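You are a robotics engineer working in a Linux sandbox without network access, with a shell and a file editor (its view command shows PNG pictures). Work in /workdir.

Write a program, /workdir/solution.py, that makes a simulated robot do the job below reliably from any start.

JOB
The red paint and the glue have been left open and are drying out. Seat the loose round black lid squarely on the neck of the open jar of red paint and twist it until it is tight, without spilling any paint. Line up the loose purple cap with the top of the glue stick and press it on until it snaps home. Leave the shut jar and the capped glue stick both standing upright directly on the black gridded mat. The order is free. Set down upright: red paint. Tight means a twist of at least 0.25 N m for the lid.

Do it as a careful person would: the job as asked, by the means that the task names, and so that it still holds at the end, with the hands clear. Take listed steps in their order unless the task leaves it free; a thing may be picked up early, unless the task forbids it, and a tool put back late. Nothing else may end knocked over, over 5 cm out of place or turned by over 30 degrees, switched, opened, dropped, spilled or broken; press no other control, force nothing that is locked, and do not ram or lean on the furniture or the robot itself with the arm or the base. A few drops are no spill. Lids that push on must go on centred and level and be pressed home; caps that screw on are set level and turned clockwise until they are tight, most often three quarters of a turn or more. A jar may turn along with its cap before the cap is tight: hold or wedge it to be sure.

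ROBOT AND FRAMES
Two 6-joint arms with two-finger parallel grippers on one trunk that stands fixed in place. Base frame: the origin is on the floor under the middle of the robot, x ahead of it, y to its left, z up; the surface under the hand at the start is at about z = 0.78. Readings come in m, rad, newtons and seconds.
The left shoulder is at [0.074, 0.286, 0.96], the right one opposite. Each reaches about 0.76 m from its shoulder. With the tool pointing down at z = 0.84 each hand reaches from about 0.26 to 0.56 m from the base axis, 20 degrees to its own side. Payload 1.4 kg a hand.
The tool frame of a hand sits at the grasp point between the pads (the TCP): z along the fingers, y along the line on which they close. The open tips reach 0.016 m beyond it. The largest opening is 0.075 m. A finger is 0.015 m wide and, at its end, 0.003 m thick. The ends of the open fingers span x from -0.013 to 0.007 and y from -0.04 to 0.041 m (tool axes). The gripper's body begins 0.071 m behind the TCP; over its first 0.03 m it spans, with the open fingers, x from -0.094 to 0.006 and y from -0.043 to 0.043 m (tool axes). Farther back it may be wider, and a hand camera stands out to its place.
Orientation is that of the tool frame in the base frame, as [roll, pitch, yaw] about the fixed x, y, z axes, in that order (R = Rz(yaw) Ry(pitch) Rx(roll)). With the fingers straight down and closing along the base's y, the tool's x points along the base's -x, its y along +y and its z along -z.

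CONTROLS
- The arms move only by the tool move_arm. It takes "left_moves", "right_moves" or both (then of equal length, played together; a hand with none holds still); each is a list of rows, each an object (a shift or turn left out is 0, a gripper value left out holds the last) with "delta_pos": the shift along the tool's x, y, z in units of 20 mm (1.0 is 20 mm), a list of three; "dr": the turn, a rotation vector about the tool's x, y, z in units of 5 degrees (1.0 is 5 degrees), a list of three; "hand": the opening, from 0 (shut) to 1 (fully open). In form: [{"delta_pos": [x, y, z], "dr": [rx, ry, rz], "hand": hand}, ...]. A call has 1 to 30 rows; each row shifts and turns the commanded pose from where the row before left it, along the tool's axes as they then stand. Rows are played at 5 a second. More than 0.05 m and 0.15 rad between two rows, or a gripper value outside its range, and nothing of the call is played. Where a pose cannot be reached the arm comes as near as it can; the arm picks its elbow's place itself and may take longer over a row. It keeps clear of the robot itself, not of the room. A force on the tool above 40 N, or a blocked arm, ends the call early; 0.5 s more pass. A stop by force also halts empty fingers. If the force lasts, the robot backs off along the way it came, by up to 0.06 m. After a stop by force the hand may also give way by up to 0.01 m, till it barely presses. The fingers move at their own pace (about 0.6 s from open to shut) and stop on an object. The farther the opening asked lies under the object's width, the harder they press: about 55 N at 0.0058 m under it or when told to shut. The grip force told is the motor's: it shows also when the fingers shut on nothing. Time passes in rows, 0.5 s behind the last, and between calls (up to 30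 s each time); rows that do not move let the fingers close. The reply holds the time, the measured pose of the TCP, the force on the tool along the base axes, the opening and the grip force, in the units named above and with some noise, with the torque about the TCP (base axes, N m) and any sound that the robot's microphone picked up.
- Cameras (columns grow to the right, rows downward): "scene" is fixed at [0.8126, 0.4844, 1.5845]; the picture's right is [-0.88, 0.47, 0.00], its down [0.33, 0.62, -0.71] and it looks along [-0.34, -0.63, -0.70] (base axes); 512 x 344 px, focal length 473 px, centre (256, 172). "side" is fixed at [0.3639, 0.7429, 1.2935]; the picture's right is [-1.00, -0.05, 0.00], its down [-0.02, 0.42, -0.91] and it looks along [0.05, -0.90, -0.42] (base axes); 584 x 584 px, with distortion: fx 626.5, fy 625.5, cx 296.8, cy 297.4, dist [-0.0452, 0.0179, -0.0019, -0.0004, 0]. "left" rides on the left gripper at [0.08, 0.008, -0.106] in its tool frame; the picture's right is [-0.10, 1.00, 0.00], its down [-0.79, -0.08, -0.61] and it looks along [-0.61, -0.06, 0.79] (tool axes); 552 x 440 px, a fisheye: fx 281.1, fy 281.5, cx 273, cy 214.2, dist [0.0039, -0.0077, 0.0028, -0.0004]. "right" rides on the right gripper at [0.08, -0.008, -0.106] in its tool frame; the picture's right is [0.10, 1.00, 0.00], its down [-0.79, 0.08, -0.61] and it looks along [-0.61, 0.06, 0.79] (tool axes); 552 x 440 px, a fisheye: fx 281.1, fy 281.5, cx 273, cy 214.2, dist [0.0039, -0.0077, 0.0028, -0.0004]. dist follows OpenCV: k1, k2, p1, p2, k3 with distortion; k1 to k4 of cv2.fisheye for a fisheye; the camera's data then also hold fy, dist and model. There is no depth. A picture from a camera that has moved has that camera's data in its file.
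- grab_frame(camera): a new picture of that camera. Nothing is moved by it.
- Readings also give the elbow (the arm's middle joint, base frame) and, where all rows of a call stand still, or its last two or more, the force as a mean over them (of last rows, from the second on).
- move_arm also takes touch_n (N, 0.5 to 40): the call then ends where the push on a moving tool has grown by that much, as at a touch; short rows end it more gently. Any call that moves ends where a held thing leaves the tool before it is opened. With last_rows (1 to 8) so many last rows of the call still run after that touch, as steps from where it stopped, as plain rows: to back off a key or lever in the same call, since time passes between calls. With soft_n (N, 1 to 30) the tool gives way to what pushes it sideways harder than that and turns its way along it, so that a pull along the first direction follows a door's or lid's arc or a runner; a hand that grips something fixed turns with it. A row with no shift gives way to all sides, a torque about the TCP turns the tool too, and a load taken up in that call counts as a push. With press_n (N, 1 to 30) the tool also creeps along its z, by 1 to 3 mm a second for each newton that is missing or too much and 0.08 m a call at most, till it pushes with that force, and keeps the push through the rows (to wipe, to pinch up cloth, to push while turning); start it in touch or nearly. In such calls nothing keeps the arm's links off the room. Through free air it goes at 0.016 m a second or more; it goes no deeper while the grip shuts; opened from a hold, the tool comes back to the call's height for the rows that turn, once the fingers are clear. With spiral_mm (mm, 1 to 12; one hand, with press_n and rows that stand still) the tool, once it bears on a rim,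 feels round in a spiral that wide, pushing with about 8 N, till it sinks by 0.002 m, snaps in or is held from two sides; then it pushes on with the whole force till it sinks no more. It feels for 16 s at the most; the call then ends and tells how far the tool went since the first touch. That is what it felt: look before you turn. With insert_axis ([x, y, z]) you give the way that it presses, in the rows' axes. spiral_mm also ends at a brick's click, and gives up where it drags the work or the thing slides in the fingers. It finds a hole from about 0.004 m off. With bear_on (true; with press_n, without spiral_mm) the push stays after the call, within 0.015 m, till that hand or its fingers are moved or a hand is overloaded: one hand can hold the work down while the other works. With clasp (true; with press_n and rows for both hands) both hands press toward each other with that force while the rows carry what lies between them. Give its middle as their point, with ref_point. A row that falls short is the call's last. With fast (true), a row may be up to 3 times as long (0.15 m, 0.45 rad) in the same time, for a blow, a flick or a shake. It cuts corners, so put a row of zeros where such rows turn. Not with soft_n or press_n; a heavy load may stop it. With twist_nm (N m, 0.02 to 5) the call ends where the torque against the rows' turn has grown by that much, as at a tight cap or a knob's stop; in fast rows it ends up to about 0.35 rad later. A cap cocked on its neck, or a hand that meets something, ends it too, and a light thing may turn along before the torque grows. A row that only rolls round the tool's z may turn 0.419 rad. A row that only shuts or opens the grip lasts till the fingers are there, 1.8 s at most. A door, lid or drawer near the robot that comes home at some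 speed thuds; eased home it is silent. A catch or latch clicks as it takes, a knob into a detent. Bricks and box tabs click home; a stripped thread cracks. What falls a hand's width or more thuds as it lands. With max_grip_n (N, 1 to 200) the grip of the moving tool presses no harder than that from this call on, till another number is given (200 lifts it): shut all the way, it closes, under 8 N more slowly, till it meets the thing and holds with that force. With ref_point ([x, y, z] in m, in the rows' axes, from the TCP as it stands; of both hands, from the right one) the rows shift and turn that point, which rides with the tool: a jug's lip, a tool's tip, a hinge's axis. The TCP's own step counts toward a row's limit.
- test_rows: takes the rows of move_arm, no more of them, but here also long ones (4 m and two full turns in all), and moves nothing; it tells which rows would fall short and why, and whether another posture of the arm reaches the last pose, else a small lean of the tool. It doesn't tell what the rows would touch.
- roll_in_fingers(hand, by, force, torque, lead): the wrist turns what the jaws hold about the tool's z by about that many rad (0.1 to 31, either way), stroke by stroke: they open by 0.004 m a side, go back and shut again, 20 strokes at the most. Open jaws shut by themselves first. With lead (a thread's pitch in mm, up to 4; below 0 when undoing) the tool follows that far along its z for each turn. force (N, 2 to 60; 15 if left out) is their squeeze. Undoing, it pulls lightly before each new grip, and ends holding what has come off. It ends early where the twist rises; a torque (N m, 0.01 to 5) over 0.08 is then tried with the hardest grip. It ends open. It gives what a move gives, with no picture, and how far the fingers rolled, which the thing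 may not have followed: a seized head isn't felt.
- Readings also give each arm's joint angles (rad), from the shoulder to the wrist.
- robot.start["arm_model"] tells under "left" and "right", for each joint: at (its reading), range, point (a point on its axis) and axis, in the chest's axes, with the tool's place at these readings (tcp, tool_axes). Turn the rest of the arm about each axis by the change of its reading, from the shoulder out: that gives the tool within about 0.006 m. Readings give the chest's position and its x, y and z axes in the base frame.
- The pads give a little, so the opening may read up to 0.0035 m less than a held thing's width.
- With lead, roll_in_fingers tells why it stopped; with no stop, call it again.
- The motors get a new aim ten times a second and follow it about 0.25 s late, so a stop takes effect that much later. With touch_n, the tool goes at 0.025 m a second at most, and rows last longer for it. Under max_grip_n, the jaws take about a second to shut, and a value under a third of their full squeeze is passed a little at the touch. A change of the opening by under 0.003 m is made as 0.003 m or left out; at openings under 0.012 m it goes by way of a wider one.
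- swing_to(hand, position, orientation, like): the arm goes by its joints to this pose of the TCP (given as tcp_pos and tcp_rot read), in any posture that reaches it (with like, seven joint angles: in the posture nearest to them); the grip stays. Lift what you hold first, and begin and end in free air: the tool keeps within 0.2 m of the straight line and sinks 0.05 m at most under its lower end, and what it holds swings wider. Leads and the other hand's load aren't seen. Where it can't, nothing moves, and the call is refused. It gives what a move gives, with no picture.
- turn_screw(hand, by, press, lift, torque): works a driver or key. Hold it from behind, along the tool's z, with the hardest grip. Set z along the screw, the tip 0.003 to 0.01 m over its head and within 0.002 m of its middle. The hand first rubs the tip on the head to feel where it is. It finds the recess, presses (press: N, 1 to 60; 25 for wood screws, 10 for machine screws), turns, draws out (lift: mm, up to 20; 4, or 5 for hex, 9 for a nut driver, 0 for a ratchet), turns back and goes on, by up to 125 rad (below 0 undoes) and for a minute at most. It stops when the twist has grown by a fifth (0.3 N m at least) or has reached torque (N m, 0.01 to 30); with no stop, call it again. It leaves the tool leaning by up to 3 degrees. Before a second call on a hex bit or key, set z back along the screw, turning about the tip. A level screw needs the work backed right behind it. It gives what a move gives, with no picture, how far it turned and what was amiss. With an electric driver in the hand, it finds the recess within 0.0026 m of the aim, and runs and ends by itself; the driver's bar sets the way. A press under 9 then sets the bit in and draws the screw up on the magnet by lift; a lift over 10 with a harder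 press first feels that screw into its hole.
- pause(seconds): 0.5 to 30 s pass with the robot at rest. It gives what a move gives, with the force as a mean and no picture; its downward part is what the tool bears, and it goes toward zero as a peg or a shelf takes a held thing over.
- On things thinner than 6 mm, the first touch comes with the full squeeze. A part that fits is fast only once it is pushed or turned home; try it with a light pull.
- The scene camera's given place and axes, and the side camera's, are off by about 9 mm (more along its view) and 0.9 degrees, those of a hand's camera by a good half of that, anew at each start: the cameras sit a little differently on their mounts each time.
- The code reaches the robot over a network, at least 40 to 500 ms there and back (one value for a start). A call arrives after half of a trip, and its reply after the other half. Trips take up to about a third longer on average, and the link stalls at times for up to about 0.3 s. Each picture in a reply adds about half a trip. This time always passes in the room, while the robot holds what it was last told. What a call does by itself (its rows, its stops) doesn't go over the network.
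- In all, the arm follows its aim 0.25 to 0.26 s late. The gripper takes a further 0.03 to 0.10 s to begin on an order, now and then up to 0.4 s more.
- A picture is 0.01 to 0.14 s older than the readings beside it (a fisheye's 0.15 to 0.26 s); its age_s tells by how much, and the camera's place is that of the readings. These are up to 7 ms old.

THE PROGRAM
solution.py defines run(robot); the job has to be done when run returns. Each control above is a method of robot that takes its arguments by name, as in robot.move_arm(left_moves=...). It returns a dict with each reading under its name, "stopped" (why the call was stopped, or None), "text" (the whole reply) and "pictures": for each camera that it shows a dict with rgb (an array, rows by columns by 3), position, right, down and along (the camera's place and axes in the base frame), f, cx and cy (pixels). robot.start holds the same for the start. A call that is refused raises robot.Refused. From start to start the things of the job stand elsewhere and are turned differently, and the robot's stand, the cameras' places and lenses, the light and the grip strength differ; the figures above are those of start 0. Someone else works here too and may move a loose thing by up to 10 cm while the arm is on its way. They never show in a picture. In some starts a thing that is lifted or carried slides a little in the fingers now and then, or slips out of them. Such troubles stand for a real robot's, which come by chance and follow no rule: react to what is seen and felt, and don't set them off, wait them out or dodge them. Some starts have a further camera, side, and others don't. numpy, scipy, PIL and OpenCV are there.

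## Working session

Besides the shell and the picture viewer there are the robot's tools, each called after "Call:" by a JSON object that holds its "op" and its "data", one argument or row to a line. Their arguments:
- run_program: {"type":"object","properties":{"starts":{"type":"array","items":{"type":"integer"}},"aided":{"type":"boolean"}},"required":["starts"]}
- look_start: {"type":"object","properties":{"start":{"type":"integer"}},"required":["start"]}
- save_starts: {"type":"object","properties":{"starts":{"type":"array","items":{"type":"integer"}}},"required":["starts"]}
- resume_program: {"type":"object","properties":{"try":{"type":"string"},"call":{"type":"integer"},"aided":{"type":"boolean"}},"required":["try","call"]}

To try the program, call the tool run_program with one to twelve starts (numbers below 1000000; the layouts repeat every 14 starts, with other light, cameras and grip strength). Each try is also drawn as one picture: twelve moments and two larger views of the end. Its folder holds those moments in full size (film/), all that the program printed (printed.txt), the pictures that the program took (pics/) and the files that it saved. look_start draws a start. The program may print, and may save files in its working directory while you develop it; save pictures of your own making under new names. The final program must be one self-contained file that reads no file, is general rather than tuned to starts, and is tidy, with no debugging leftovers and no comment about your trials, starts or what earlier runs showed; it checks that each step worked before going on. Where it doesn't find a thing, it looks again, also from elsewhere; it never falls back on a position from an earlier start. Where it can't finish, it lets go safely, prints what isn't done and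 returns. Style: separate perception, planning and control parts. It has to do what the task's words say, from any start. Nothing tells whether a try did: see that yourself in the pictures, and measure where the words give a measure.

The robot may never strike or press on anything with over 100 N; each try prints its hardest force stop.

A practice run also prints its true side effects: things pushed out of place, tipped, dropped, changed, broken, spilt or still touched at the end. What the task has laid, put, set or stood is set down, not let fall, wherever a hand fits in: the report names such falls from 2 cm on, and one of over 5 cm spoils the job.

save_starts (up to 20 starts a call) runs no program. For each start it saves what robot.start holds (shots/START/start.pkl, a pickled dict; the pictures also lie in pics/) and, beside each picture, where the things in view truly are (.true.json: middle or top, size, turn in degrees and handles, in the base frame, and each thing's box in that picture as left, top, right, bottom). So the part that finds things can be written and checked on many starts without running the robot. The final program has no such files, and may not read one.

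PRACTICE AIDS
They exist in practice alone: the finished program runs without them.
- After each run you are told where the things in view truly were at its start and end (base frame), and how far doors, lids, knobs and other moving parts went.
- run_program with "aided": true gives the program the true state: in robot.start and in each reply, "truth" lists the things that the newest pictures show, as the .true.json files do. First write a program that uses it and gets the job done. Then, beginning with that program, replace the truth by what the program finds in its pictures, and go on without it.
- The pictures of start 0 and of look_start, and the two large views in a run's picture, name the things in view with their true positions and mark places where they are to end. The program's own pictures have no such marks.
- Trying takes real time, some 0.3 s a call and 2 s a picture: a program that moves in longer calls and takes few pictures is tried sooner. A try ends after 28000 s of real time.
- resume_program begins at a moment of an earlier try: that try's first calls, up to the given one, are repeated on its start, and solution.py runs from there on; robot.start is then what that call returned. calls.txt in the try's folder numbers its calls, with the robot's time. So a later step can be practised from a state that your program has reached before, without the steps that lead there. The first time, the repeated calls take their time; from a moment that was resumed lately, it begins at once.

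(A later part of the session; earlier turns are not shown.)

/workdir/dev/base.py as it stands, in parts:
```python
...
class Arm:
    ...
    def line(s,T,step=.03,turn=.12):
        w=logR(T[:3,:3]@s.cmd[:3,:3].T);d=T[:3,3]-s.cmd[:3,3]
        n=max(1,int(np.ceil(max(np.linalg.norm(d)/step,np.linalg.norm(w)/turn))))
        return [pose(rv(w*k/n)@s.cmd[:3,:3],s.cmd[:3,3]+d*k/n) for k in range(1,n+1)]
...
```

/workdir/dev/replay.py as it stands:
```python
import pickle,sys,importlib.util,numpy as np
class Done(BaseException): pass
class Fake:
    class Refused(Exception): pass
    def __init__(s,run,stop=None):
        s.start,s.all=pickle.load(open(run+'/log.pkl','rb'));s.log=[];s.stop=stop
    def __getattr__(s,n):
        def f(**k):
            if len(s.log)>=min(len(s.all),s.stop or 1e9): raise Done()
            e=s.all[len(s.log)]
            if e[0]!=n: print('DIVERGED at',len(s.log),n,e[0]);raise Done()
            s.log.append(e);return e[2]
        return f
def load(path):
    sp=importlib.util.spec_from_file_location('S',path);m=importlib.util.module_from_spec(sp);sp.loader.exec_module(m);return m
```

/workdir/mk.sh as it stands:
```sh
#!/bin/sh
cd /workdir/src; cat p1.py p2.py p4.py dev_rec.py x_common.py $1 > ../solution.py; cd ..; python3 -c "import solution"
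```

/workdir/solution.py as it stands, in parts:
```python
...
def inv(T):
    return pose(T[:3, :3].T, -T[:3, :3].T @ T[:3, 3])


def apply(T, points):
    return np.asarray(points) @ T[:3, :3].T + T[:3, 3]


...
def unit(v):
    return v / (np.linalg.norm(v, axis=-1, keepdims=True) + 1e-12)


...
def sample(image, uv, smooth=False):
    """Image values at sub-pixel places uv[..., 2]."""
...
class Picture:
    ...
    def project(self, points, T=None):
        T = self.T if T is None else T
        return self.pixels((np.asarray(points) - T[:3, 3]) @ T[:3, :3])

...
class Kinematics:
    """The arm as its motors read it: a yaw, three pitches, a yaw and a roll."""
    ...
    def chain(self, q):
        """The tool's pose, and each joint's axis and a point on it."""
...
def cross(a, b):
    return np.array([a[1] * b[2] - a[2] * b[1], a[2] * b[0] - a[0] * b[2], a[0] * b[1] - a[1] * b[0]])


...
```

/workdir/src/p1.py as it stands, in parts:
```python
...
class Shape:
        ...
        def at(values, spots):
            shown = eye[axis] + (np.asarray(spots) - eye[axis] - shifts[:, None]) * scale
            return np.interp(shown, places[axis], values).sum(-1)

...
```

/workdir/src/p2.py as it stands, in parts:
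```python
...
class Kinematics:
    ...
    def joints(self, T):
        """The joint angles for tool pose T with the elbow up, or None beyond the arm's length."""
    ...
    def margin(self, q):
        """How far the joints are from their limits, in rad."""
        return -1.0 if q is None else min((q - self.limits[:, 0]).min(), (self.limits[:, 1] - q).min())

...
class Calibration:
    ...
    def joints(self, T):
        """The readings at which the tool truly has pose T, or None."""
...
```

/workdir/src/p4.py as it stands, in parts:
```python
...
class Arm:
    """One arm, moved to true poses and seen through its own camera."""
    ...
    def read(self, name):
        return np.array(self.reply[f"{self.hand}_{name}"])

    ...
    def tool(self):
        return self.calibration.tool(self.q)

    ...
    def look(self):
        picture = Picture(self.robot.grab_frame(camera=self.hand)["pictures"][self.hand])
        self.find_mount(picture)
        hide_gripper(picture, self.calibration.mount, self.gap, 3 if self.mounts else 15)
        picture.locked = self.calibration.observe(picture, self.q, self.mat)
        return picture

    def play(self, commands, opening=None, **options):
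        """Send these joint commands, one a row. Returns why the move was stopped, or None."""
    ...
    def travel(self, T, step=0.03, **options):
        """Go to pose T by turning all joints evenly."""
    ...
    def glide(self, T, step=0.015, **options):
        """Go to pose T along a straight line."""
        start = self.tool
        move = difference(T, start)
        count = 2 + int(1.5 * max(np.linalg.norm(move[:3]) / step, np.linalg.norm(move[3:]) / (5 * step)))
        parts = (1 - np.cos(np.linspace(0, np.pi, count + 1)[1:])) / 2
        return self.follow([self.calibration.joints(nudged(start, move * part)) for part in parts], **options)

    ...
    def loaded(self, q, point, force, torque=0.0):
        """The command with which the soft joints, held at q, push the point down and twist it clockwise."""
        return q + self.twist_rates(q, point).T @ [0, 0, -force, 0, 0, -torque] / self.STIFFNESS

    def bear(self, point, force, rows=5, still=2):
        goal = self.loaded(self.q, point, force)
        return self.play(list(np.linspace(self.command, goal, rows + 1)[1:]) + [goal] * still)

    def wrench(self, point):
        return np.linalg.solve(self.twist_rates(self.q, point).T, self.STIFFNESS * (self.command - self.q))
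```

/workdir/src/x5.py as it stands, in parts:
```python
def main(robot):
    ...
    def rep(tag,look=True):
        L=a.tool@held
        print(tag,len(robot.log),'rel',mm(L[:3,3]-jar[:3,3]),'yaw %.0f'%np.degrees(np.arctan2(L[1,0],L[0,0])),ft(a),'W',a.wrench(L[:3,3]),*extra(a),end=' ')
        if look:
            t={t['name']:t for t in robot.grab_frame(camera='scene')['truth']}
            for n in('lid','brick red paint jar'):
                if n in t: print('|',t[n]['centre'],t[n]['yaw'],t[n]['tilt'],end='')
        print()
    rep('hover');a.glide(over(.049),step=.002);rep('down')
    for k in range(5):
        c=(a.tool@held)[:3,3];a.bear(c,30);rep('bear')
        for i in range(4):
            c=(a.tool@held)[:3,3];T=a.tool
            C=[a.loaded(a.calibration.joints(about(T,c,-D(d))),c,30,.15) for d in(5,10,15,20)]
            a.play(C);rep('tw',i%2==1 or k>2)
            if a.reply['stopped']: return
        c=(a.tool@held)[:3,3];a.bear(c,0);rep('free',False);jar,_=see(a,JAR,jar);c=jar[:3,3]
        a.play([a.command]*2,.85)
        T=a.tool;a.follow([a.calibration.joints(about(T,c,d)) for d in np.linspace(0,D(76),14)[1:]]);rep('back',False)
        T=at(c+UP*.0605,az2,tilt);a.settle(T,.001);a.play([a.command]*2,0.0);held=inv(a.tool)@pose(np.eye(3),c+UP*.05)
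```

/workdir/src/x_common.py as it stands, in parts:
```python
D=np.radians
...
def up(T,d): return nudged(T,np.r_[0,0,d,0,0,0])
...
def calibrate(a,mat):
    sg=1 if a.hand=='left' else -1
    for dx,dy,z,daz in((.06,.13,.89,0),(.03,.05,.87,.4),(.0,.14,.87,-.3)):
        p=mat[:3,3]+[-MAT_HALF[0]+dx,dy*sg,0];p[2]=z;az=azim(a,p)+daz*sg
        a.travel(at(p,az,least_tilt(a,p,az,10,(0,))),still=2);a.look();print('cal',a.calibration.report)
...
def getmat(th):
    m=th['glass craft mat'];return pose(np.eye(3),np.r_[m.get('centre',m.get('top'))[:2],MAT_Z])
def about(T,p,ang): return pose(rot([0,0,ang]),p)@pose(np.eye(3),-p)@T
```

```bash
cd /workdir; cut -c1-250 runs/011_start1/printed.txt | head -52
```

```text
cal (np.float64(47.4), 745, 0.81, True, array([-2.8, -4.5, -7. , -1.9, -0. ,  3.2]))
cal (np.float64(3.5), 689, 0.76, True, array([ 0.8,  2.8, -0.5,  0. ,  0.2,  0.2]))
cal (np.float64(3.7), 437, 0.7, True, array([ 0.9, -2.3,  0.8,  0.2, -0.3, -0.1]))
tilt 6.000000000000001
  see lid (np.float64(3.7), 73, 0.62, True, array([-9.9,  2.2,  2. , -0.3, -0.1, -0.1])) -> [-7.3 -2.7 -3.  -0.   0.  -0. ] 103 0.92
[ 0.4 -0.4 -4.4  0.1 -0.2  0.2] [ 0.1 -0.1  0.7 -0.  -0.  -0.3]
  see lid (np.float64(2.9), 0, 0.0, False, array([0., 0., 0., 0., 0., 0.])) -> [-0.6 -1.5  0.5 -0.  -0.  -0. ] 146 0.91
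F [0.47 0.28 1.09] M [-0.02  0.   -0.02] gap 0.0751 g 0
  see lid (np.float64(2.7), 108, 0.49, True, array([-3.9,  3.2, -1.3, -0.1, -0.5,  0.1])) -> [-0.5  4.4 -0.8 -0.  -0.  -0. ] 69 0.58
  see jar (np.float64(2.4), 420, 0.74, True, array([-0.4,  3.3,  1.8,  0.5, -0.1,  0.1])) -> [-0.1  0.2 -0.5 -0.  -0.  -0. ] 129 0.64
  see lid (np.float64(2.4), 420, 0.74, True, array([-0.4,  3.3,  1.8,  0.5, -0.1,  0.1])) -> [-0.5 -0.   0.8  0.3 -0.4 -0. ] 66 0.55
[-0.3 -1.9 -0.  -0.1 -0.1  0.1] [ 0.3  0.7 -0.3  0.1  0.1 -0.1] F [ 2.6  -2.04  0.34] M [0.02 0.04 0.04] gap 0.0443 g 58
  see jar (np.float64(2.2), 371, 0.7, True, array([0.2, 1.7, 1.1, 0.2, 0.1, 0.2])) -> [-0.1  0.  -0.  -0.  -0.  -0. ] 136 0.63
  see lid (np.float64(2.2), 371, 0.7, True, array([0.2, 1.7, 1.1, 0.2, 0.1, 0.2])) -> [-0.3  0.1  0.4 -0.2 -0.1  0. ] 52 0.45
[ 1.7 -1.2  3.2 -0.3 -0.4 -0. ] [-0.1  0.4 -0.7  0.  -0.  -0. ] F [ 3.75 -3.01  0.95] M [-0.04  0.03 -0.01] gap 0.0443 g 58
hover 30 rel [ 0.1 -0.4 62.7] yaw 24 F [ 3.75 -3.01  0.95] M [-0.04  0.03 -0.01] gap 0.0443 g 58 W [-13.1    9.94  -4.6   -2.63  -3.46   0.15] | [0.403, -0.007, 0.849] -66.0 1| [0.403, -0.006, 0.809] 116.0 0
down 32 rel [-0.5  0.6 52.4] yaw 24 F [ 2.5 -1.   3.7] M [ 0.08  0.03 -0.01] gap 0.0443 g 59 W [ 2.65 -2.24 -1.22  0.53  0.66 -0.06] | [0.402, -0.006, 0.838] -66.0 1| [0.403, -0.006, 0.809] 116.0 1
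bear 34 rel [-2.5  3.7 47.1] yaw 24 F [-0.75  0.24 27.45] M [-0.12  0.2   0.07] gap 0.0443 g 58 W [ -3.54   2.52 -29.31  -0.62  -0.86   0.03] | [0.403, -0.006, 0.838] -66.0 1| [0.403, -0.006, 0.809] 116.0 0
tw 36 rel [-3.1  3.3 44.6] yaw 4 F [-1.3  0.4 30. ] M [0.07 0.05 0.13] gap 0.0443 g 58 W [ -6.41   4.04 -30.57  -1.01  -1.63  -0.07] 
tw 37 rel [-3.5  2.8 43.7] yaw -16 F [ 0.7  0.2 28.9] M [-0.03  0.07  0.16] gap 0.0443 g 58 W [ -2.37   1.34 -30.22  -0.33  -0.61  -0.15] | [0.403, -0.006, 0.837] -106.0 0| [0.403, -0.006, 0.809] 116.0 0
tw 39 rel [-3.4  2.6 42.8] yaw -36 F [ 0.6 -1.1 29.6] M [-0.04  0.05  0.09] gap 0.0443 g 58 W [  7.14  -6.92 -27.71   1.8    1.88  -0.09] 
tw 40 rel [-3.1  2.5 42.1] yaw -56 F [-0.9  1.3 29.5] M [-0.11 -0.12  0.07] gap 0.0443 g 58 W [ -9.71   6.78 -32.1   -1.76  -2.52  -0.24] | [0.403, -0.006, 0.837] -146.0 0| [0.403, -0.006, 0.809] 115.0 0
free 42 rel [ 1.6  0.4 51.3] yaw -56 F [-0.26  0.71  2.66] M [ 0.   -0.06  0.04] gap 0.0443 g 58 W [ 0.64 -0.95 -2.55  0.26  0.23  0.01] 
  see jar (np.float64(2.3), 427, 0.6, True, array([-2.6,  0.5,  2.1,  0.7, -0.7,  0.1])) -> [ 0.6  1.   0.6 -0.  -0.   0. ] 99 0.44
back 45 rel [-3.8 -0.7 45.3] yaw 20 F [ 3.1 -3.5  0.1] M [-0.08  0.   -0.01] gap 0.0635 g 0 W [-5.88  5.18  0.28 -1.25 -1.55  0.15] 
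bear 52 rel [-3.5  2.6 42.5] yaw -0 F [-1.4   0.33 27.6 ] M [-0.18 -0.14 -0.01] gap 0.0443 g 58 W [ 11.17  -7.83 -24.67   2.2    2.99  -0.15] | [0.403, -0.006, 0.837] -146.0 0| [0.403, -0.006, 0.809] 115.0 0
tw 54 rel [-4.9  2.7 39.4] yaw -20 F [-2.   1.7 28.2] M [ 0.   -0.07  0.15] gap 0.0443 g 58 W [  2.17  -2.3  -28.27   0.66   0.6   -0.14] 
tw 55 rel [-5.4  2.4 39.4] yaw -40 F [ 0.5 -1.8 30.1] M [0.03 0.05 0.07] gap 0.0443 g 58 W [  9.06  -7.99 -27.45   2.11   2.39  -0.18] | [0.403, -0.006, 0.837] 175.0 0| [0.403, -0.006, 0.809] 115.0 0
tw 57 rel [-5.7  2.5 38.8] yaw -60 F [-2.2  2.6 29.8] M [ 0.   -0.01  0.11] gap 0.0443 g 58 W [  4.44  -4.57 -28.54   1.2    1.19  -0.09] 
tw 58 rel [-5.6  2.5 38.8] yaw -80 F [ 0.9 -0.9 31.4] M [0.03 0.06 0.08] gap 0.0443 g 58 W [  3.06  -3.3  -29.09   0.86   0.82  -0.11] | [0.403, -0.006, 0.836] 135.0 0| [0.403, -0.006, 0.809] 114.0 0
free 60 rel [-0.9  0.5 47.8] yaw -80 F [-1.81  2.4   2.51] M [-0.02  0.01 -0.04] gap 0.0443 g 58 W [ 0.55 -0.97 -2.56  0.26  0.2  -0.  ] 
  see jar (np.float64(2.1), 435, 0.61, True, array([-1.1,  0.6,  1.8,  0.3, -0.4,  0.1])) -> [-0.   0.4 -0.1 -0.  -0.  -0. ] 92 0.42
back 63 rel [-2.6  0.1 45.7] yaw -4 F [ 3.  -2.9  0.2] M [-0.08  0.01 -0.03] gap 0.0635 g 0 W [-5.04  4.8  -0.12 -1.16 -1.38  0.13] 
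bear 71 rel [-3.   2.6 44.4] yaw -0 F [ 0.29 -0.8  28.23] M [ 0.02 -0.04  0.05] gap 0.0443 g 58 W [ 11.32  -8.1  -25.19   2.23   3.01  -0.15] | [0.403, -0.005, 0.836] 135.0 0| [0.403, -0.006, 0.809] 114.0 0
tw 73 rel [-4.7  2.6 40.9] yaw -20 F [-2.3 -1.1 29.3] M [-0.06 -0.05  0.14] gap 0.0443 g 58 W [  4.93  -3.75 -27.49   1.05   1.31  -0.18] 
tw 74 rel [-5.4  1.8 40.7] yaw -40 F [ 1.7 -1.6 30.5] M [0.03 0.07 0.13] gap 0.0443 g 58 W [  1.48  -1.54 -29.49   0.42   0.38  -0.16] | [0.403, -0.005, 0.836] 96.0 0| [0.403, -0.005, 0.809] 113.0 0
tw 76 rel [-5.2  2.1 40. ] yaw -60 F [-1.9  2.3 29.1] M [-0.1  -0.1   0.06] gap 0.0443 g 58 W [ -3.29   1.61 -30.5   -0.43  -0.84  -0.19] 
tw 77 rel [-4.8  2.2 39.9] yaw -79 F [ 1.5 -1.4 31.3] M [-0.03  0.01  0.07] gap 0.0443 g 58 W [  5.28  -5.29 -28.42   1.37   1.42  -0.08] | [0.403, -0.005, 0.835] 56.0 0| [0.403, -0.005, 0.809] 113.0 0
free 79 rel [-0.   0.3 49.2] yaw -79 F [-2.19  2.76  1.33] M [-0.03  0.02  0.  ] gap 0.0443 g 58 W [-5.97  4.41 -4.64 -1.16 -1.56 -0.1 ] 
  see jar (np.float64(2.1), 426, 0.6, True, array([-0.7,  0.3,  1.2,  0.3, -0.3,  0. ])) -> [ 0.2  0.3  0.3 -0.  -0.   0. ] 103 0.47
back 82 rel [-1.9 -0.2 44.1] yaw -3 F [ 2.4 -3.9 -0.6] M [-0.06 -0.02  0.  ] gap 0.0643 g 0 W [-12.83  10.27  -1.53  -2.59  -3.42   0.26] 
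bear 90 rel [-2.9  2.1 44.2] yaw -0 F [-1.71  0.1  27.44] M [-0.26 -0.25  0.06] gap 0.0443 g 58 W [  2.95  -1.61 -27.46   0.52   0.81  -0.03] | [0.403, -0.004, 0.835] 56.0 0| [0.403, -0.004, 0.809] 113.0 0
tw 92 rel [-4.8  2.1 41.2] yaw -19 F [ 0.2  0.3 29.1] M [-0.08 -0.14  0.26] gap 0.0443 g 58 W [  5.12  -4.21 -27.58   1.16   1.35  -0.32] | [0.403, -0.004, 0.835] 38.0 0| [0.403, -0.004, 0.809] 110.0 0
tw 94 rel [-5.4  4.  40.6] yaw -38 F [-1.8  1.5 29.2] M [-0.2  -0.11  0.29] gap 0.0443 g 57 W [  9.42  -8.26 -27.2    2.13   2.48  -0.33] | [0.404, -0.002, 0.835] 19.0 0| [0.404, -0.002, 0.809] 92.0 0
tw 96 rel [-4.8  4.7 40.2] yaw -57 F [-1.1  0.4 29.9] M [-0.18 -0.1   0.28] gap 0.0443 g 58 W [ -0.62  -0.8  -29.84   0.19  -0.13  -0.3 ] | [0.405, -0.002, 0.835] 0.0 0| [0.405, -0.002, 0.809] 73.0 0
tw 98 rel [-4.9  5.7 40.2] yaw -76 F [-0.5 -0.2 29.5] M [-0.13 -0.08  0.18] gap 0.0443 g 58 W [  4.94  -5.16 -28.57   1.33   1.33  -0.25] | [0.405, -0.001, 0.835] -19.0 0| [0.405, -0.001, 0.809] 55.0 0
free 100 rel [-0.1  4.2 49.5] yaw -76 F [ 3.11 -2.46  3.77] M [ 0.03  0.01 -0.01] gap 0.0443 g 58 W [-0.91  0.08 -3.1  -0.03 -0.18 -0.01] 
  see jar (np.float64(2.0), 432, 0.62, True, array([-0.4, -0.1,  1. ,  0.2, -0.2, -0. ])) -> [ 1.2  4.1 -0.2 -0.  -0.   0. ] 101 0.45
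back 103 rel [-3.8 -2.4 41.8] yaw 0 F [ 4.3 -3.8 -0.8] M [-0.09  0.01 -0.04] gap 0.0643 g 0 W [-13.52  10.44  -1.46  -2.67  -3.57   0.35] 
bear 107 rel [-3.5  2.7 44. ] yaw -0 F [-0.92  0.62 27.29] M [-0.29 -0.15 -0.05] gap 0.0443 g 58 W [  8.47  -5.5  -25.96   1.55   2.25  -0.1 ] | [0.403, 0.001, 0.835] -19.0 0| [0.403, 0.001, 0.809] 54.0 0
tw 109 rel [-4.2  3.2 42.5] yaw -19 F [ 2.3  0.3 30.1] M [-0.15  0.01  0.28] gap 0.0443 g 58 W [  4.48  -4.3  -28.17   1.13   1.19  -0.35] | [0.405, 0.003, 0.835] -37.0 0| [0.405, 0.003, 0.809] 36.0 0
tw 111 rel [-5.9  5.1 40.3] yaw -38 F [-1.2  1.4 28.4] M [-0.18 -0.12  0.18] gap 0.0443 g 58 W [  6.7   -5.76 -27.52   1.51   1.78  -0.33] | [0.404, 0.004, 0.835] -56.0 0| [0.404, 0.004, 0.809] 17.0 0
```

```bash
cd /workdir; python3 - <<'E'
import pickle,cv2,numpy as np
T=[]
for run in('003_start0','003_start3'):
    st,log=pickle.load(open(f'runs/{run}/log.pkl','rb'))
    for e in log:
        if e.get('tag')=='other' or e.get('cam')=='side': T.append(cv2.resize(e['pic']['rgb'],(640,520)))
print(len(T));T+=[T[0]*0]*4
im=np.vstack([np.hstack(T[:2]),np.hstack(T[2:4])]);im=(255*(im/255)**.6).astype(np.uint8)
cv2.imwrite('pics/z.png',im[...,::-1])
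E
```

```text
0Traceback (most recent call last):
  File "<stdin>", line 7, in <module>
IndexError: list index out of range
```

View /workdir/pics/z.png

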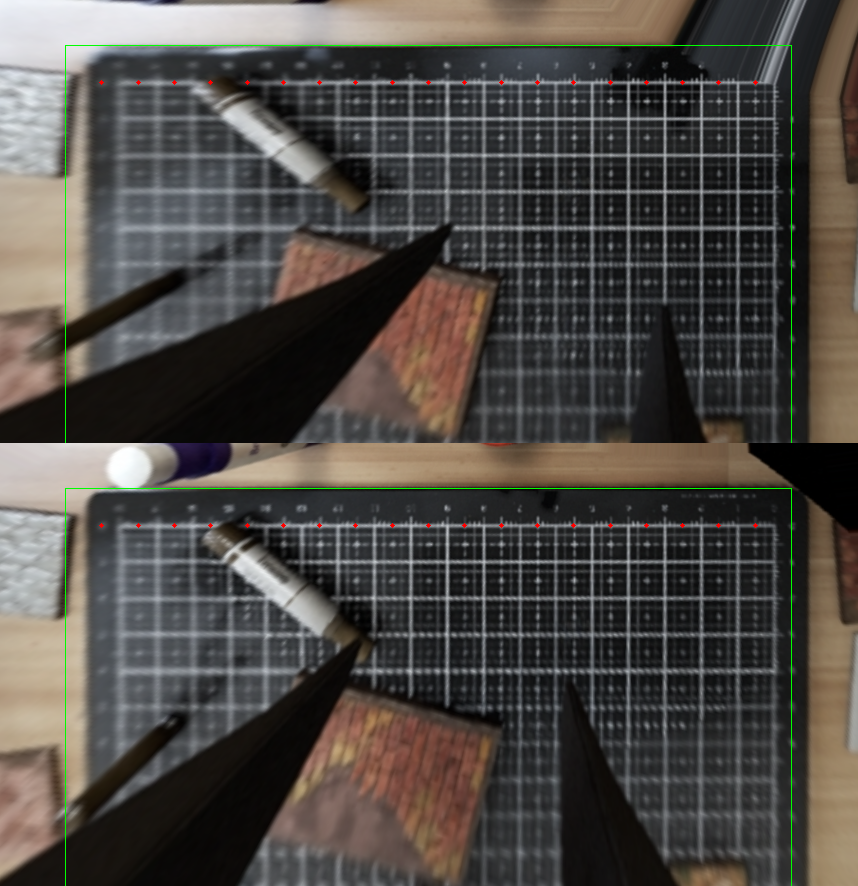

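```bash
cd /workdir/src; cat > x6.py <<'E'


def main(robot):
    th={t['name']:t for t in robot.start['truth']};mat=getmat(th)
    a=Arm(robot,'left',mat);b=Arm(robot,'right',mat)
    a.travel(at([.33,.36,1.0],0,0));calibrate(b,mat);b.travel(at([.33,-.36,1.0],0,0));calibrate(a,mat)
    a.travel(at([.33,.3,1.05],0,0))
    b.travel(at([.38,-.2,.95],0,0),opening=.7);V=[]
    for z,t in((1.03,62),(1.12,40)):
        T=at([.40,.03,z],D(-88),D(t));print(a.kinematics.margin(a.calibration.joints(T)));a.travel(T,still=2)
        for az in(-60,-30,0,30,60,90,120)[::1 if t>50 else -1]:
            T=at([.36,-.2,.93],D(az),0)
            if b.kinematics.margin(b.calibration.joints(T))<.03: print('no',az);continue
            b.travel(T,still=2);p=a.look();V.append((p.rgb,p.clear,p.T,b.tool,p.focal,p.centre,p.dist))
    pickle.dump(V,open('V.pkl','wb'))
E
../mk.sh x6.py
```

```text
(no output)
```

Call:
{"op": "run_program", "data": {
  "starts": [1],
  "aided": true
}}

```text
start 1: the program crashed; ended at 62 s after 31 calls; force stops 0; side effects: none; picture: runs/012_start1/film.png
truly, at the start (base frame, m): brick red paint jar middle [0.403, -0.006, 0.809], turned 116.0 degrees; glass craft mat top [0.645, -0.05, 0.786], turned -90.0 degrees; glue stick middle [0.426, -0.149, 0.82], turned -133.0 degrees; glue stick cap middle [0.38, -0.2, 0.793], turned -90.0 degrees; lid middle [0.38, 0.15, 0.786], turned -90.0 degrees; brown crayon twist knob middle [0.497, -0.194, 0.794], turned to 1260.0 degrees (shut 0.0, open 1260.0); brown crayon middle [0.529, -0.154, 0.794], turned -129.0 degrees; brown crayon stick middle [0.563, -0.112, 0.794], slid to 0.028 (shut 0.0, open 0.028); wet paste panel middle [0.52, -0.375, 0.782], turned -96.0 degrees; brown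 crayon cap middle [0.63, -0.24, 0.806], turned -90.0 degrees; glazed brick panel middle [0.525, 0.28, 0.782], turned -85.0 degrees; glass craft mat middle [0.645, -0.05, 0.783], turned -90.0 degrees; ruined brick wall panel middle [0.663, -0.095, 0.79], turned -104.0 degrees
truly, at the end (base frame, m): brick red paint jar middle [0.403, -0.006, 0.809], turned 116.0 degrees; glass craft mat top [0.645, -0.05, 0.786], turned -90.0 degrees; glue stick middle [0.426, -0.149, 0.82], turned -133.0 degrees; glue stick cap middle [0.38, -0.2, 0.793], turned -90.0 degrees; brown crayon twist knob middle [0.497, -0.194, 0.794], turned to 1260.0 degrees (shut 0.0, open 1260.0); brown crayon middle [0.529, -0.154, 0.794], turned -129.0 degrees; wet paste panel middle [0.52, -0.375, 0.782], turned -96.0 degrees; lid middle [0.38, 0.15, 0.786], turned -90.0 degrees; brown crayon stick middle [0.563, -0.112, 0.794], slid to 0.028 (shut 0.0, open 0.028); brown crayon cap middle [0.63, -0.24, 0.806], turned -90.0 degrees; ruined brick wall panel middle [0.663, -0.095, 0.79], turned -104.0 degrees; glass craft mat middle [0.645, -0.05, 0.783], turned -90.0 degrees; glazed brick panel middle [0.525, 0.28, 0.782], turned -85.0 degrees; powdered panel middle [0.7, -0.38, 0.782], turned -82.0 degrees; backing board middle [0.62, 0.295, 0.781], turned -94.0 degrees
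truly, parts that move: brown crayon twist knob turns from 0 (shut) to 1260 (open) degrees: 1260 at the start, 1260 to 1260 on the way, 1260 at the end; brown crayon stick slides from 0 (shut) to 28 (open) mm: 28 at the start, 28 to 28 on the way, 28 at the end; black crayon twist knob turns from 0 (shut) to 1260 (open) degrees: 630 at the start, 630 to 630 on the way, 630 at the end; white crayon twist knob turns from 0 (shut) to 1260 (open) degrees: 630 at the start, 630 to 630 on the way, 630 at the end
cal (np.float64(46.3), 678, 0.77, True, array([ 3. , 19.7, -3. ,  1.8,  3.9, -2.7]))
cal (np.float64(3.6), 572, 0.72, True, array([ 2.1, -1. , -0.9,  0.1,  0.2, -0.2]))
cal (np.float64(3.9), 291, 0.56, True, array([ 3.2,  0.6,  1.9, -0.1, -0. ,  0.2]))
cal (np.float64(47.4), 751, 0.81, True, array([-2.4, -2.2, -7.4, -2. , -0.1,  3.5]))
cal (np.float64(3.6), 659, 0.75, True, array([ 0. ,  1.2, -0.5,  0.1,  0.2, -0.2]))
cal (np.float64(3.8), 430, 0.7, True, array([ 0.3, -3.3,  0.2,  0.2, -0.3, -0.2]))
0.6053835062387034
-1.0
Traceback (most recent call last):
  File "solution.py", line 734, in run
    try: main(R)
         ~~~~^^^
  File "solution.py", line 775, in main
    T=at([.40,.03,z],D(-88),D(t));print(a.kinematics.margin(a.calibration.joints(T)));a.travel(T,still=2)
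                                                                                      ~~~~~~~~^^^^^^^^^^^
  File "solution.py", line 671, in travel
    path = self.q + (goal - self.q) * (1 - np.cos(np.linspace(0, np.pi, count + 1)))[:, None] / 2
                     ~~~~~^~~~~~~~
TypeError: unsupported operand type(s) for -: 'NoneType' and 'float'
```

```bash
cd /workdir; python3 - <<'E'
import sys,time,io,contextlib;sys.path.insert(0,'dev')
from replay import *
import cv2
S=load('solution.py');V=[];A={}
o=S.Arm.__init__
def init(s,*k): o(s,*k);A[s.hand]=s
S.Arm.__init__=init
ol=S.Arm.look
def look(a):
    p=ol(a);V.append((p,A['right'].tool));return p
S.Arm.look=look
with contextlib.redirect_stdout(io.StringIO()):
    try: S.main(Fake('runs/012_start1'))
    except BaseException as e: pass
V=V[6:];print(len(V));tiles=[]
for p,T in V:
    e=S.apply(S.inv(T),p.T[:3,3]);print(np.round(e,3))
    # plane through the tool's J6 axis facing the camera
    n=S.unit((e-[-.044,0,0])*[1,1,0]);u=np.cross([0,0,1.],n)
    s=.0007;a=np.arange(-.15,.15,s);z=np.arange(-.29,.03,s)
    P=np.array([-.044,0,0])+a[None,:,None]*u+z[:,None,None]*np.array([0,0,1.])
    im=S.sample(p.rgb,p.project(S.apply(T,P)),True).clip(0,255);im=(255*(im/255)**.5).astype(np.uint8).copy()
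    for k in np.arange(-.15,.15,.05): cv2.line(im,(int((k+.15)/s),0),(int((k+.15)/s),999),(0,255,0),1)
    for k in np.arange(-.25,.03,.05): cv2.line(im,(0,int((k+.29)/s)),(999,int((k+.29)/s)),(0,255,0),1)
    cv2.putText(im,str(np.round(u,2)),(5,15),0,.5,(255,0,0),2);tiles.append(im)
tiles+=[tiles[0]*0]*6
cv2.imwrite('pics/z.png',np.vstack([np.hstack(tiles[:3]),np.hstack(tiles[3:6])])[...,::-1])
E
```

```text
7
[ 0.303  0.222 -0.082]
[ 0.151  0.342 -0.081]
[-0.037  0.37  -0.079]
[-0.216  0.302 -0.079]
[-0.336  0.15  -0.082]
[-0.365 -0.04  -0.082]
[-0.295 -0.22  -0.082]
```

View /workdir/pics/z.png

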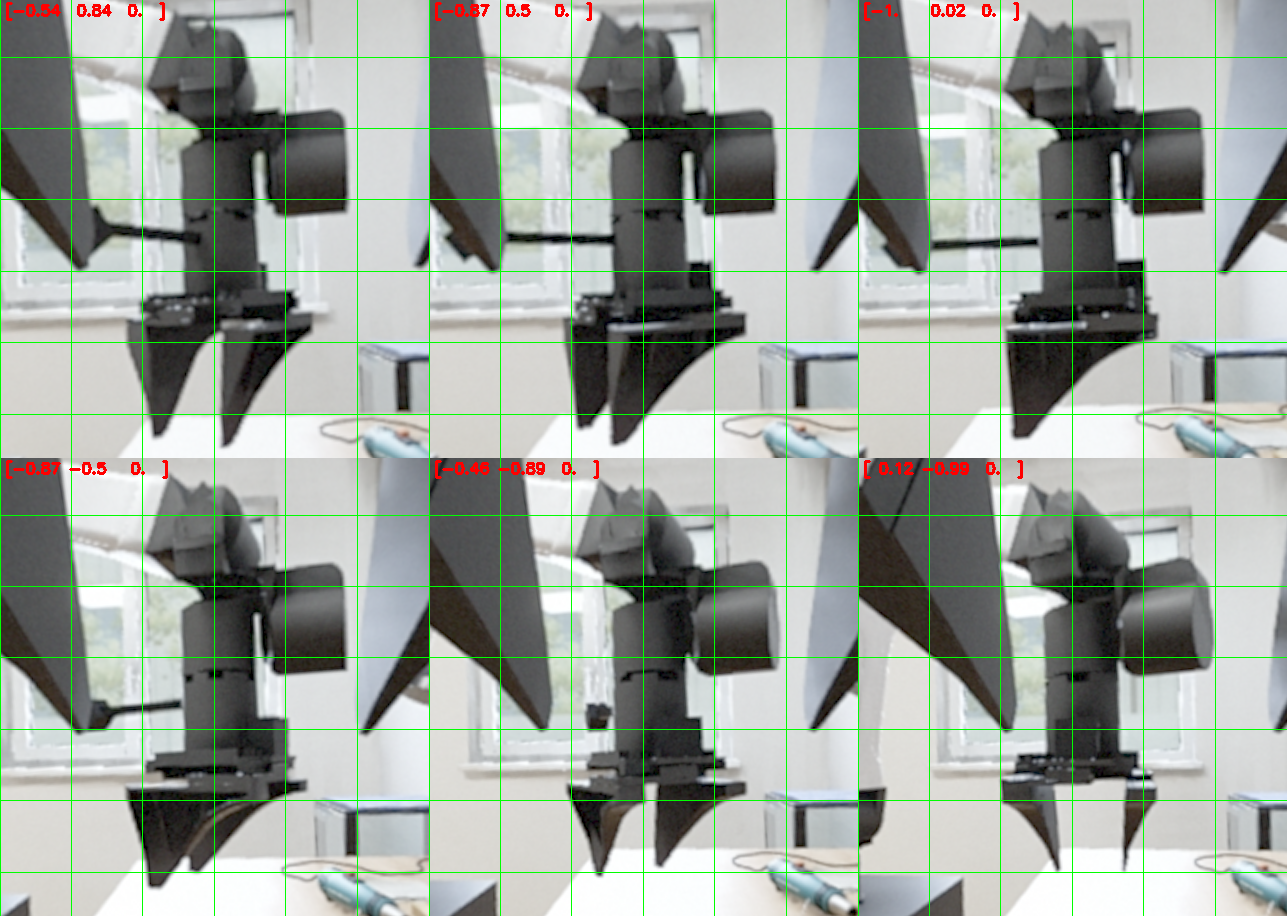

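```bash
cd /workdir/src; python3 - <<'E'
s=open('x5.py').read()
s=s.replace("rep('free',False);jar","rep('free',False)\n        if k==3: break\n        jar")
s+='''    def slip(F,n=4):
        c=(a.tool@held)[:3,3];a.bear(c,F);rep('bear');M=[]
        for i in range(n):
            c=(a.tool@held)[:3,3];T=a.tool
            a.play([a.loaded(a.calibration.joints(about(T,c,-D(d))),c,F,.008*F) for d in(3,6,9)]);M.append((a.read('moment')[2],-a.wrench(c)[5]))
        rep('slip');print(F,np.array(M).T);a.bear((a.tool@held)[:3,3],0)
    a.glide(up(a.tool,.025));T=about(a.tool,(a.tool@held)[:3,3],D(110));T[:3,3]+=np.r_[.505,.17,0]-(T@held)[:3,3]*[1,1,0]
    print(a.kinematics.margin(a.calibration.joints(T)));a.travel(T);rep('carried');a.glide(up(a.tool,-.02),step=.003)
    slip(20);slip(34)
RESUME=('011_start1',100)
'''
open('x7.py','w').write(s)
E
../mk.sh x7.py
```

```text
(no output)
```

Call:
{"op": "resume_program", "data": {
  "try": "011_start1",
  "call": 100,
  "aided": true
}}

```text
start 1: the program crashed; ended at 166 s after 16 calls; force stops 0; side effects: paint red/cap is still touched; picture: runs/013_start1/film.png
truly, at the start (base frame, m): brick red paint jar middle [0.403, -0.006, 0.809], turned 116.0 degrees; glass craft mat top [0.645, -0.05, 0.786], turned -90.0 degrees; glue stick middle [0.426, -0.149, 0.82], turned -133.0 degrees; glue stick cap middle [0.38, -0.2, 0.793], turned -90.0 degrees; lid middle [0.38, 0.15, 0.786], turned -90.0 degrees; brown crayon twist knob middle [0.497, -0.194, 0.794], turned to 1260.0 degrees (shut 0.0, open 1260.0); brown crayon middle [0.529, -0.154, 0.794], turned -129.0 degrees; brown crayon stick middle [0.563, -0.112, 0.794], slid to 0.028 (shut 0.0, open 0.028); wet paste panel middle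 [0.52, -0.375, 0.782], turned -96.0 degrees; brown crayon cap middle [0.63, -0.24, 0.806], turned -90.0 degrees; glazed brick panel middle [0.525, 0.28, 0.782], turned -85.0 degrees; glass craft mat middle [0.645, -0.05, 0.783], turned -90.0 degrees; ruined brick wall panel middle [0.663, -0.095, 0.79], turned -104.0 degrees
truly, at the end (base frame, m): brick red paint jar middle [0.494, 0.18, 0.816], turned 128.0 degrees; glass craft mat top [0.645, -0.05, 0.786], turned -90.0 degrees; glue stick middle [0.426, -0.149, 0.82], turned -133.0 degrees; lid middle [0.494, 0.18, 0.842], turned 53.0 degrees; glazed brick panel middle [0.525, 0.28, 0.782], turned -85.0 degrees; backing board middle [0.62, 0.295, 0.781], turned -94.0 degrees; blank grey board middle [0.515, 0.43, 0.781], turned -93.0 degrees; glue stick cap middle [0.38, -0.2, 0.793], turned -90.0 degrees; white crayon twist knob middle [0.707, 0.346, 0.791], turned to 630.0 degrees (shut 0.0, open 1260.0); glass craft mat middle [0.645, -0.05, 0.783], turned -90.0 degrees; blank grey board middle [0.605, 0.435, 0.781], turned -86.0 degrees; weathered brick panel middle [0.765, 0.11, 0.788], turned -86.0 degrees; black crayon twist knob middle [0.704, 0.37, 0.791], turned to 630.0 degrees (shut 0.0, open 1260.0); wet paste panel middle [0.52, -0.375, 0.782], turned -96.0 degrees; brown crayon stick middle [0.563, -0.112, 0.794], slid to 0.028 (shut 0.0, open 0.028); green crayon twist knob middle [0.71, 0.398, 0.791], turned to 630.0 degrees (shut 0.0, open 1260.0)
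truly, parts that move: brown crayon twist knob turns from 0 (shut) to 1260 (open) degrees: 1260 at the start, 1260 to 1260 on the way, 1260 at the end; brown crayon stick slides from 0 (shut) to 28 (open) mm: 28 at the start, 28 to 28 on the way, 28 at the end; heat tool switch slides from 0 (shut) to 14 (open) mm: -0 at the start, -0 to -0 on the way, -0 at the end; white crayon twist knob turns from 0 (shut) to 1260 (open) degrees: 630 at the start, 630 to 630 on the way, 630 at the end; black crayon twist knob turns from 0 (shut) to 1260 (open) degrees: 630 at the start, 630 to 630 on the way, 630 at the end; green crayon twist knob turns from 0 (shut) to 1260 (open) degrees: 630 at the start, 630 to 630 on the way, 630 at the end
free 100 rel [-0.1  4.2 49.5] yaw -76 F [ 3.11 -2.46  3.77] M [ 0.03  0.01 -0.01] gap 0.0443 g 58 W [-0.91  0.08 -3.1  -0.03 -0.18 -0.01] 
0.2809847809488222
carried 102 rel [101.1 175.6  63.8] yaw 34 F [ 1.7 -1.1 -0.2] M [ 0.    0.07 -0.07] gap 0.0443 g 58 W [13.75 -2.63  4.76  0.8   3.63 -0.18] | [0.508, 0.174, 0.852] 91.0 1| [0.508, 0.174, 0.826] 164.0 1
bear 105 rel [ 97.9 176.5  50.7] yaw 34 F [ 1.84 -0.82 19.77] M [ 0.08 -0.04  0.01] gap 0.0443 g 58 W [  5.73  -0.75 -17.9    0.22   1.53  -0.09] | [0.506, 0.174, 0.842] 91.0 1| [0.506, 0.174, 0.816] 164.0 1
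slip 110 rel [ 90.6 179.9  50.7] yaw -0 F [-5.2  0.8 19.6] M [ 0.05 -0.15  0.1 ] gap 0.0443 g 58 W [  8.18  -2.16 -17.99   0.53   2.13  -0.24] | [0.5, 0.179, 0.842] 57.0 0| [0.5, 0.179, 0.815] 130.0 0
20 [[0.14 0.14 0.11 0.1 ]
 [0.39 0.49 0.31 0.26]]
bear 113 rel [ 87.4 182.4  43.7] yaw 0 F [-0.23 -0.16 30.55] M [-0.17 -0.18  0.05] gap 0.0443 g 58 W [  7.18  -1.65 -29.21   0.47   2.01  -0.04] | [0.5, 0.179, 0.842] 56.0 0| [0.5, 0.179, 0.815] 130.0 0
Traceback (most recent call last):
  File "solution.py", line 734, in run
    try: main(R)
         ~~~~^^^
  File "solution.py", line 817, in main
    slip(20);slip(34)
             ~~~~^^^^
  File "solution.py", line 813, in slip
    a.play([a.loaded(a.calibration.joints(about(T,c,-D(d))),c,F,.008*F) for d in(3,6,9)]);M.append((a.read('moment')[2],-a.wrench(c)[5]))
    ~~~~~~^^^^^^^^^^^^^^^^^^^^^^^^^^^^^^^^^^^^^^^^^^^^^^^^^^^^^^^^^^^^^^^^^^^^^^^^^^^^^^^
  File "solution.py", line 654, in play
    self.take_in(self.robot.move_arm(**{self.hand + "_moves": rows}, **options))
                 ~~~~~~~~~~~~~~~~~~~^^^^^^^^^^^^^^^^^^^^^^^^^^^^^^^^^^^^^^^^^^^
  File "solution.py", line 729, in f
    r=getattr(s.robot,n)(**k);s.log.append((n,k,r));return r
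Refused: row 1 steps farther than a row can; nothing moved
```

```bash
cd /workdir; cat > dev/g1.py <<'E'
import sys,pickle;sys.path.insert(0,'/workdir/dev')
from replay import *
S=load('/workdir/solution.py');from scipy.spatial import cKDTree
np.set_printoptions(precision=2,suppress=True,linewidth=200)
st=pickle.load(open('/workdir/shots/1/start.pkl','rb'));K={h:S.Kinematics(st,h) for h in('left','right')}
def hand(g):
    P=[]
    zs=[.014,0,-.016,-.024,-.042,-.055,-.071];xl=[-.003,-.012,-.02,-.025,-.045,-.094,-.094];t=[.003,.005,.0085,.011,.018,.025,.025]
    for z in np.r_[np.arange(.014,-.071,-.005),-.055]:
        a=np.interp(-z,-np.array(zs),xl);tt=np.interp(-z,-np.array(zs),t)
        for x in np.linspace(a,.0065,int((.0065-a)/.006)+2):
            for y in np.linspace(0,tt,int(tt/.008)+2):
                for s in(-1,1): P.append((x,s*(g/2+y),z,0))
    for x in np.linspace(-.094,.006,13):
        for y in np.linspace(-.043,.043,11):
            for z in(-.071,-.085): P.append((x,y,z,0))
    for z in np.arange(-.1,-.2,-.015): P.append((-.044,0,z,.03))
    P.append((-.075,0,-.095,.018))
    for x in np.arange(-.016,.08,.008): P.append((x,0,-.12,.005))
    P.append((.086,0,-.116,.018))
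    return np.array(P)
def body(k,q,H):
    T,ax,p=k.chain(q);w=p[5]+ax[5]*((p[4]-p[5])@ax[5]);out=ax[4]*np.sign(ax[4]@(w-p[3]))
    X=[np.r_[w+out*.07,.04],np.r_[p[3],.048]]+[np.r_[p[3]+(p[2]-p[3])*f,.04] for f in np.linspace(.1,1,8)]
    return np.vstack([np.c_[S.apply(T,H[:,:3]),H[:,3]],X])
def clear(A,B):
    a0,b0=A[A[:,3]==0],B[B[:,3]==0];a1,b1=A[A[:,3]>0],B[B[:,3]>0]
    d=cKDTree(a0[:,:3]).query(b0[:,:3])[0].min()
    for u,v in((a1,B),(b1,A)): d=min(d,(np.linalg.norm(u[:,None,:3]-v[None,:,:3],axis=2)-u[:,None,3]-v[None,:,3]).min())
    return d
def options(h,p,gap,low):
    H=hand(gap);o=[]
    for az in range(-180,180,15):
        for t in(-55,-45,-38,-30,-20,0,20,35,45,55,65):
            T=S.at(p,np.radians(az),np.radians(t));q=K[h].joints(T)
            if K[h].margin(q)<.1 or q[2]<.6: continue
            B=body(K[h],q,H)
            if (B[:,2]-B[:,3]).min()<.78+low: continue
            o.append((az,t,q,B))
    return o
if __name__=='__main__':
    k=K['left'];print(k.limits.T,k.square_chain[2],k.square_wrist,k.square_chain[0][:3,3])
    for xy in((.40,0),(.33,0),(.45,0),(.38,.1)):
      for hh,ht in(('right','left'),('left','right')):
        A=options(hh,np.r_[xy,.78+.022],.052,.005);B=options(ht,np.r_[xy,.78+.059],.045,.008)
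        R=sorted([(clear(a[3][::2],b[3][::2]) ,i,j) for i,a in enumerate(A) for j,b in enumerate(B) if abs(a[1])>=30 and abs(b[1])>=20])[::-1][:60]
        R=sorted([(clear(A[i][3],B[j][3]),i,j) for _,i,j in R])[::-1]
        print(xy,'hold',hh,len(A),len(B),' '.join('[%.0f H%d/%d T%d/%d]'%(d*1e3,*A[i][:2],*B[j][:2]) for d,i,j in R[:7]))
E
time python3 dev/g1.py
```

```text
[[-2.58 -1.54  0.03 -1.54  0.03 -2.06]
 [ 3.02  2.06  3.05  1.54  3.11  2.06]] [[0.06 0.3  0.92]
 [0.08 0.3  0.96]
 [0.08 0.3  1.22]
 [0.32 0.3  1.3 ]
 [0.39 0.3  1.35]
 [0.43 0.3  1.31]] [0.39 0.3  1.31] [0.56 0.3  1.27]
(0.4, 0) hold right 89 108 [5 H-75/-38 T75/-55] [4 H-60/-38 T75/-55] [4 H-75/-38 T60/-55] [2 H60/55 T-120/65] [2 H75/55 T-105/65] [2 H90/55 T-90/65] [2 H105/55 T-75/65]
(0.4, 0) hold left 89 108 [6 H75/-38 T45/65] [6 H60/-38 T30/65] [6 H45/-38 T15/65] [6 H75/-38 T30/65] [6 H60/-38 T15/65] [6 H45/-38 T0/65] [6 H75/-38 T-75/-55]
(0.33, 0) hold right 98 117 [5 H-75/-38 T75/-55] [4 H-30/-38 T-165/-55] [4 H-75/-38 T60/-55] [4 H-60/-38 T75/-55] [2 H60/55 T-120/65] [2 H75/55 T-105/65] [2 H90/55 T-90/65]
(0.33, 0) hold left 98 117 [6 H75/-38 T-75/-55] [4 H60/-38 T-75/-55] [4 H75/-38 T-60/-55] [4 H30/-38 T165/-55] [2 H-60/55 T120/65] [2 H-75/55 T105/65] [2 H-90/55 T90/65]
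(0.45, 0) hold right 70 88 [6 H-75/-38 T-105/65] [6 H-60/-38 T-90/65] [6 H-60/-38 T-105/65] [5 H-75/-38 T75/-55] [4 H-60/-38 T75/-55] [4 H-75/-38 T60/-55] [2 H75/55 T-105/65]
(0.45, 0) hold left 70 88 [6 H75/-38 T60/65] [6 H60/-38 T45/65] [6 H75/-38 T45/65] [6 H60/-38 T30/65] [6 H75/-38 T30/65] [6 H60/-38 T15/65] [6 H75/-38 T-75/-55]
(0.38, 0.1) hold right 66 121 [5 H-60/-38 T90/-55] [4 H-45/-38 T90/-55] [4 H-60/-38 T75/-55] [2 H75/55 T-105/65] [2 H90/55 T-90/65] [2 H105/55 T-75/65] [2 H120/55 T-60/65]
(0.38, 0.1) hold left 101 77 [6 H90/-38 T60/65] [6 H75/-38 T45/65] [6 H60/-38 T30/65] [6 H45/-38 T15/65] [6 H90/-38 T45/65] [6 H75/-38 T30/65] [6 H60/-38 T15/65]
real	0m48.769s
user	0m47.917s
sys	0m0.980s
```

```bash
cd /workdir; cat > dev/g2.py <<'E'
from g1 import *
def cl2(A,B,c):
    nA=np.linalg.norm(A[:,:3]-c,axis=1);nB=np.linalg.norm(B[:,:3]-c,axis=1)
    return clear(np.vstack([A[nA<.07],[9,9,9,1]]),np.vstack([B[nB<.07],[-9,9,9,1]])),min(clear(A[nA>=.06],B),clear(A,B[nB>=.06]))
for xy in((.40,0),(.33,0.05),(.46,0)):
  for hh,ht in(('right','left'),('left','right')):
    A=options(hh,np.r_[xy,.78+.020],.052,.004);B=options(ht,np.r_[xy,.78+.059],.045,.008);c=np.r_[xy,.825]
    far=lambda X:X[np.linalg.norm(X[:,:3]-c,axis=1)>.06][::-1][::2]
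    R=sorted([(clear(far(a[3]),far(b[3])) ,i,j) for i,a in enumerate(A) for j,b in enumerate(B) if abs(a[1])>=30 and abs(b[1])>=20 and a[0]%30==0])[::-1][:150]
    R=[(cl2(A[i][3],B[j][3],c),i,j) for _,i,j in R];R=sorted(R,key=lambda r:-min(r[0][0]*5,r[0][1]));seen={}
    for d,i,j in R: seen.setdefault((A[i][1],B[j][1]),'[%.0f %.0f H%d/%d T%d/%d]'%(d[0]*1e3,d[1]*1e3,*A[i][:2],*B[j][:2]))
    print(xy,'hold',hh,*list(seen.values())[:8])
E
cd dev; time python3 g2.py
```

```text
(0.4, 0) hold right [5 27 H-60/-38 T75/-55] [12 16 H-60/-38 T-60/65] [5 15 H-60/-38 T75/-45] [2 12 H-60/-30 T60/-55] [2 8 H-60/-30 T60/-30] [5 7 H-60/-38 T75/-38] [1 16 H90/45 T75/-55] [2 7 H-60/-30 T75/-45]
(0.4, 0) hold left [5 27 H60/-38 T-75/-55] [12 16 H60/-38 T60/65] [6 15 H60/-38 T-75/-45] [2 12 H60/-30 T-60/-55] [2 8 H60/-30 T-60/-30] [1 16 H-90/45 T-75/-55] [1 9 H-60/45 T-75/-38] [6 7 H60/-38 T-75/-38]
(0.33, 0.05) hold right [5 27 H-30/-38 T-165/-55] [12 16 H-30/-38 T-30/65] [5 15 H-60/-38 T75/-45] [2 12 H-60/-30 T60/-55] [2 8 H150/-30 T30/-30] [5 7 H-60/-38 T75/-38] [1 16 H60/45 T45/-55] [2 7 H-60/-30 T75/-45]
(0.33, 0.05) hold left [5 27 H30/-38 T165/-55] [12 16 H60/-38 T60/65] [5 15 H30/-38 T165/-45] [2 12 H60/-30 T-60/-55] [2 8 H-150/-30 T-30/-30] [1 16 H-60/45 T-45/-55] [1 9 H-30/45 T-45/-38] [1 8 H60/-30 T-60/-45]
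(0.46, 0) hold right [5 27 H-60/-38 T75/-55] [12 16 H-60/-38 T-60/65] [5 15 H-60/-38 T75/-45] [2 8 H-60/-30 T60/-30] [5 7 H-60/-38 T75/-38] [1 16 H90/45 T75/-55] [2 7 H-60/-30 T75/-45] [1 9 H90/45 T75/-38]
(0.46, 0) hold left [5 27 H60/-38 T-75/-55] [12 16 H60/-38 T60/65] [6 15 H60/-38 T-75/-45] [2 8 H60/-30 T-60/-30] [1 16 H-90/45 T-75/-55] [1 9 H-60/45 T-75/-38] [6 7 H60/-38 T-75/-38] [1 8 H60/-30 T-60/-45]
real	0m18.564s
user	0m18.523s
sys	0m0.236s
```

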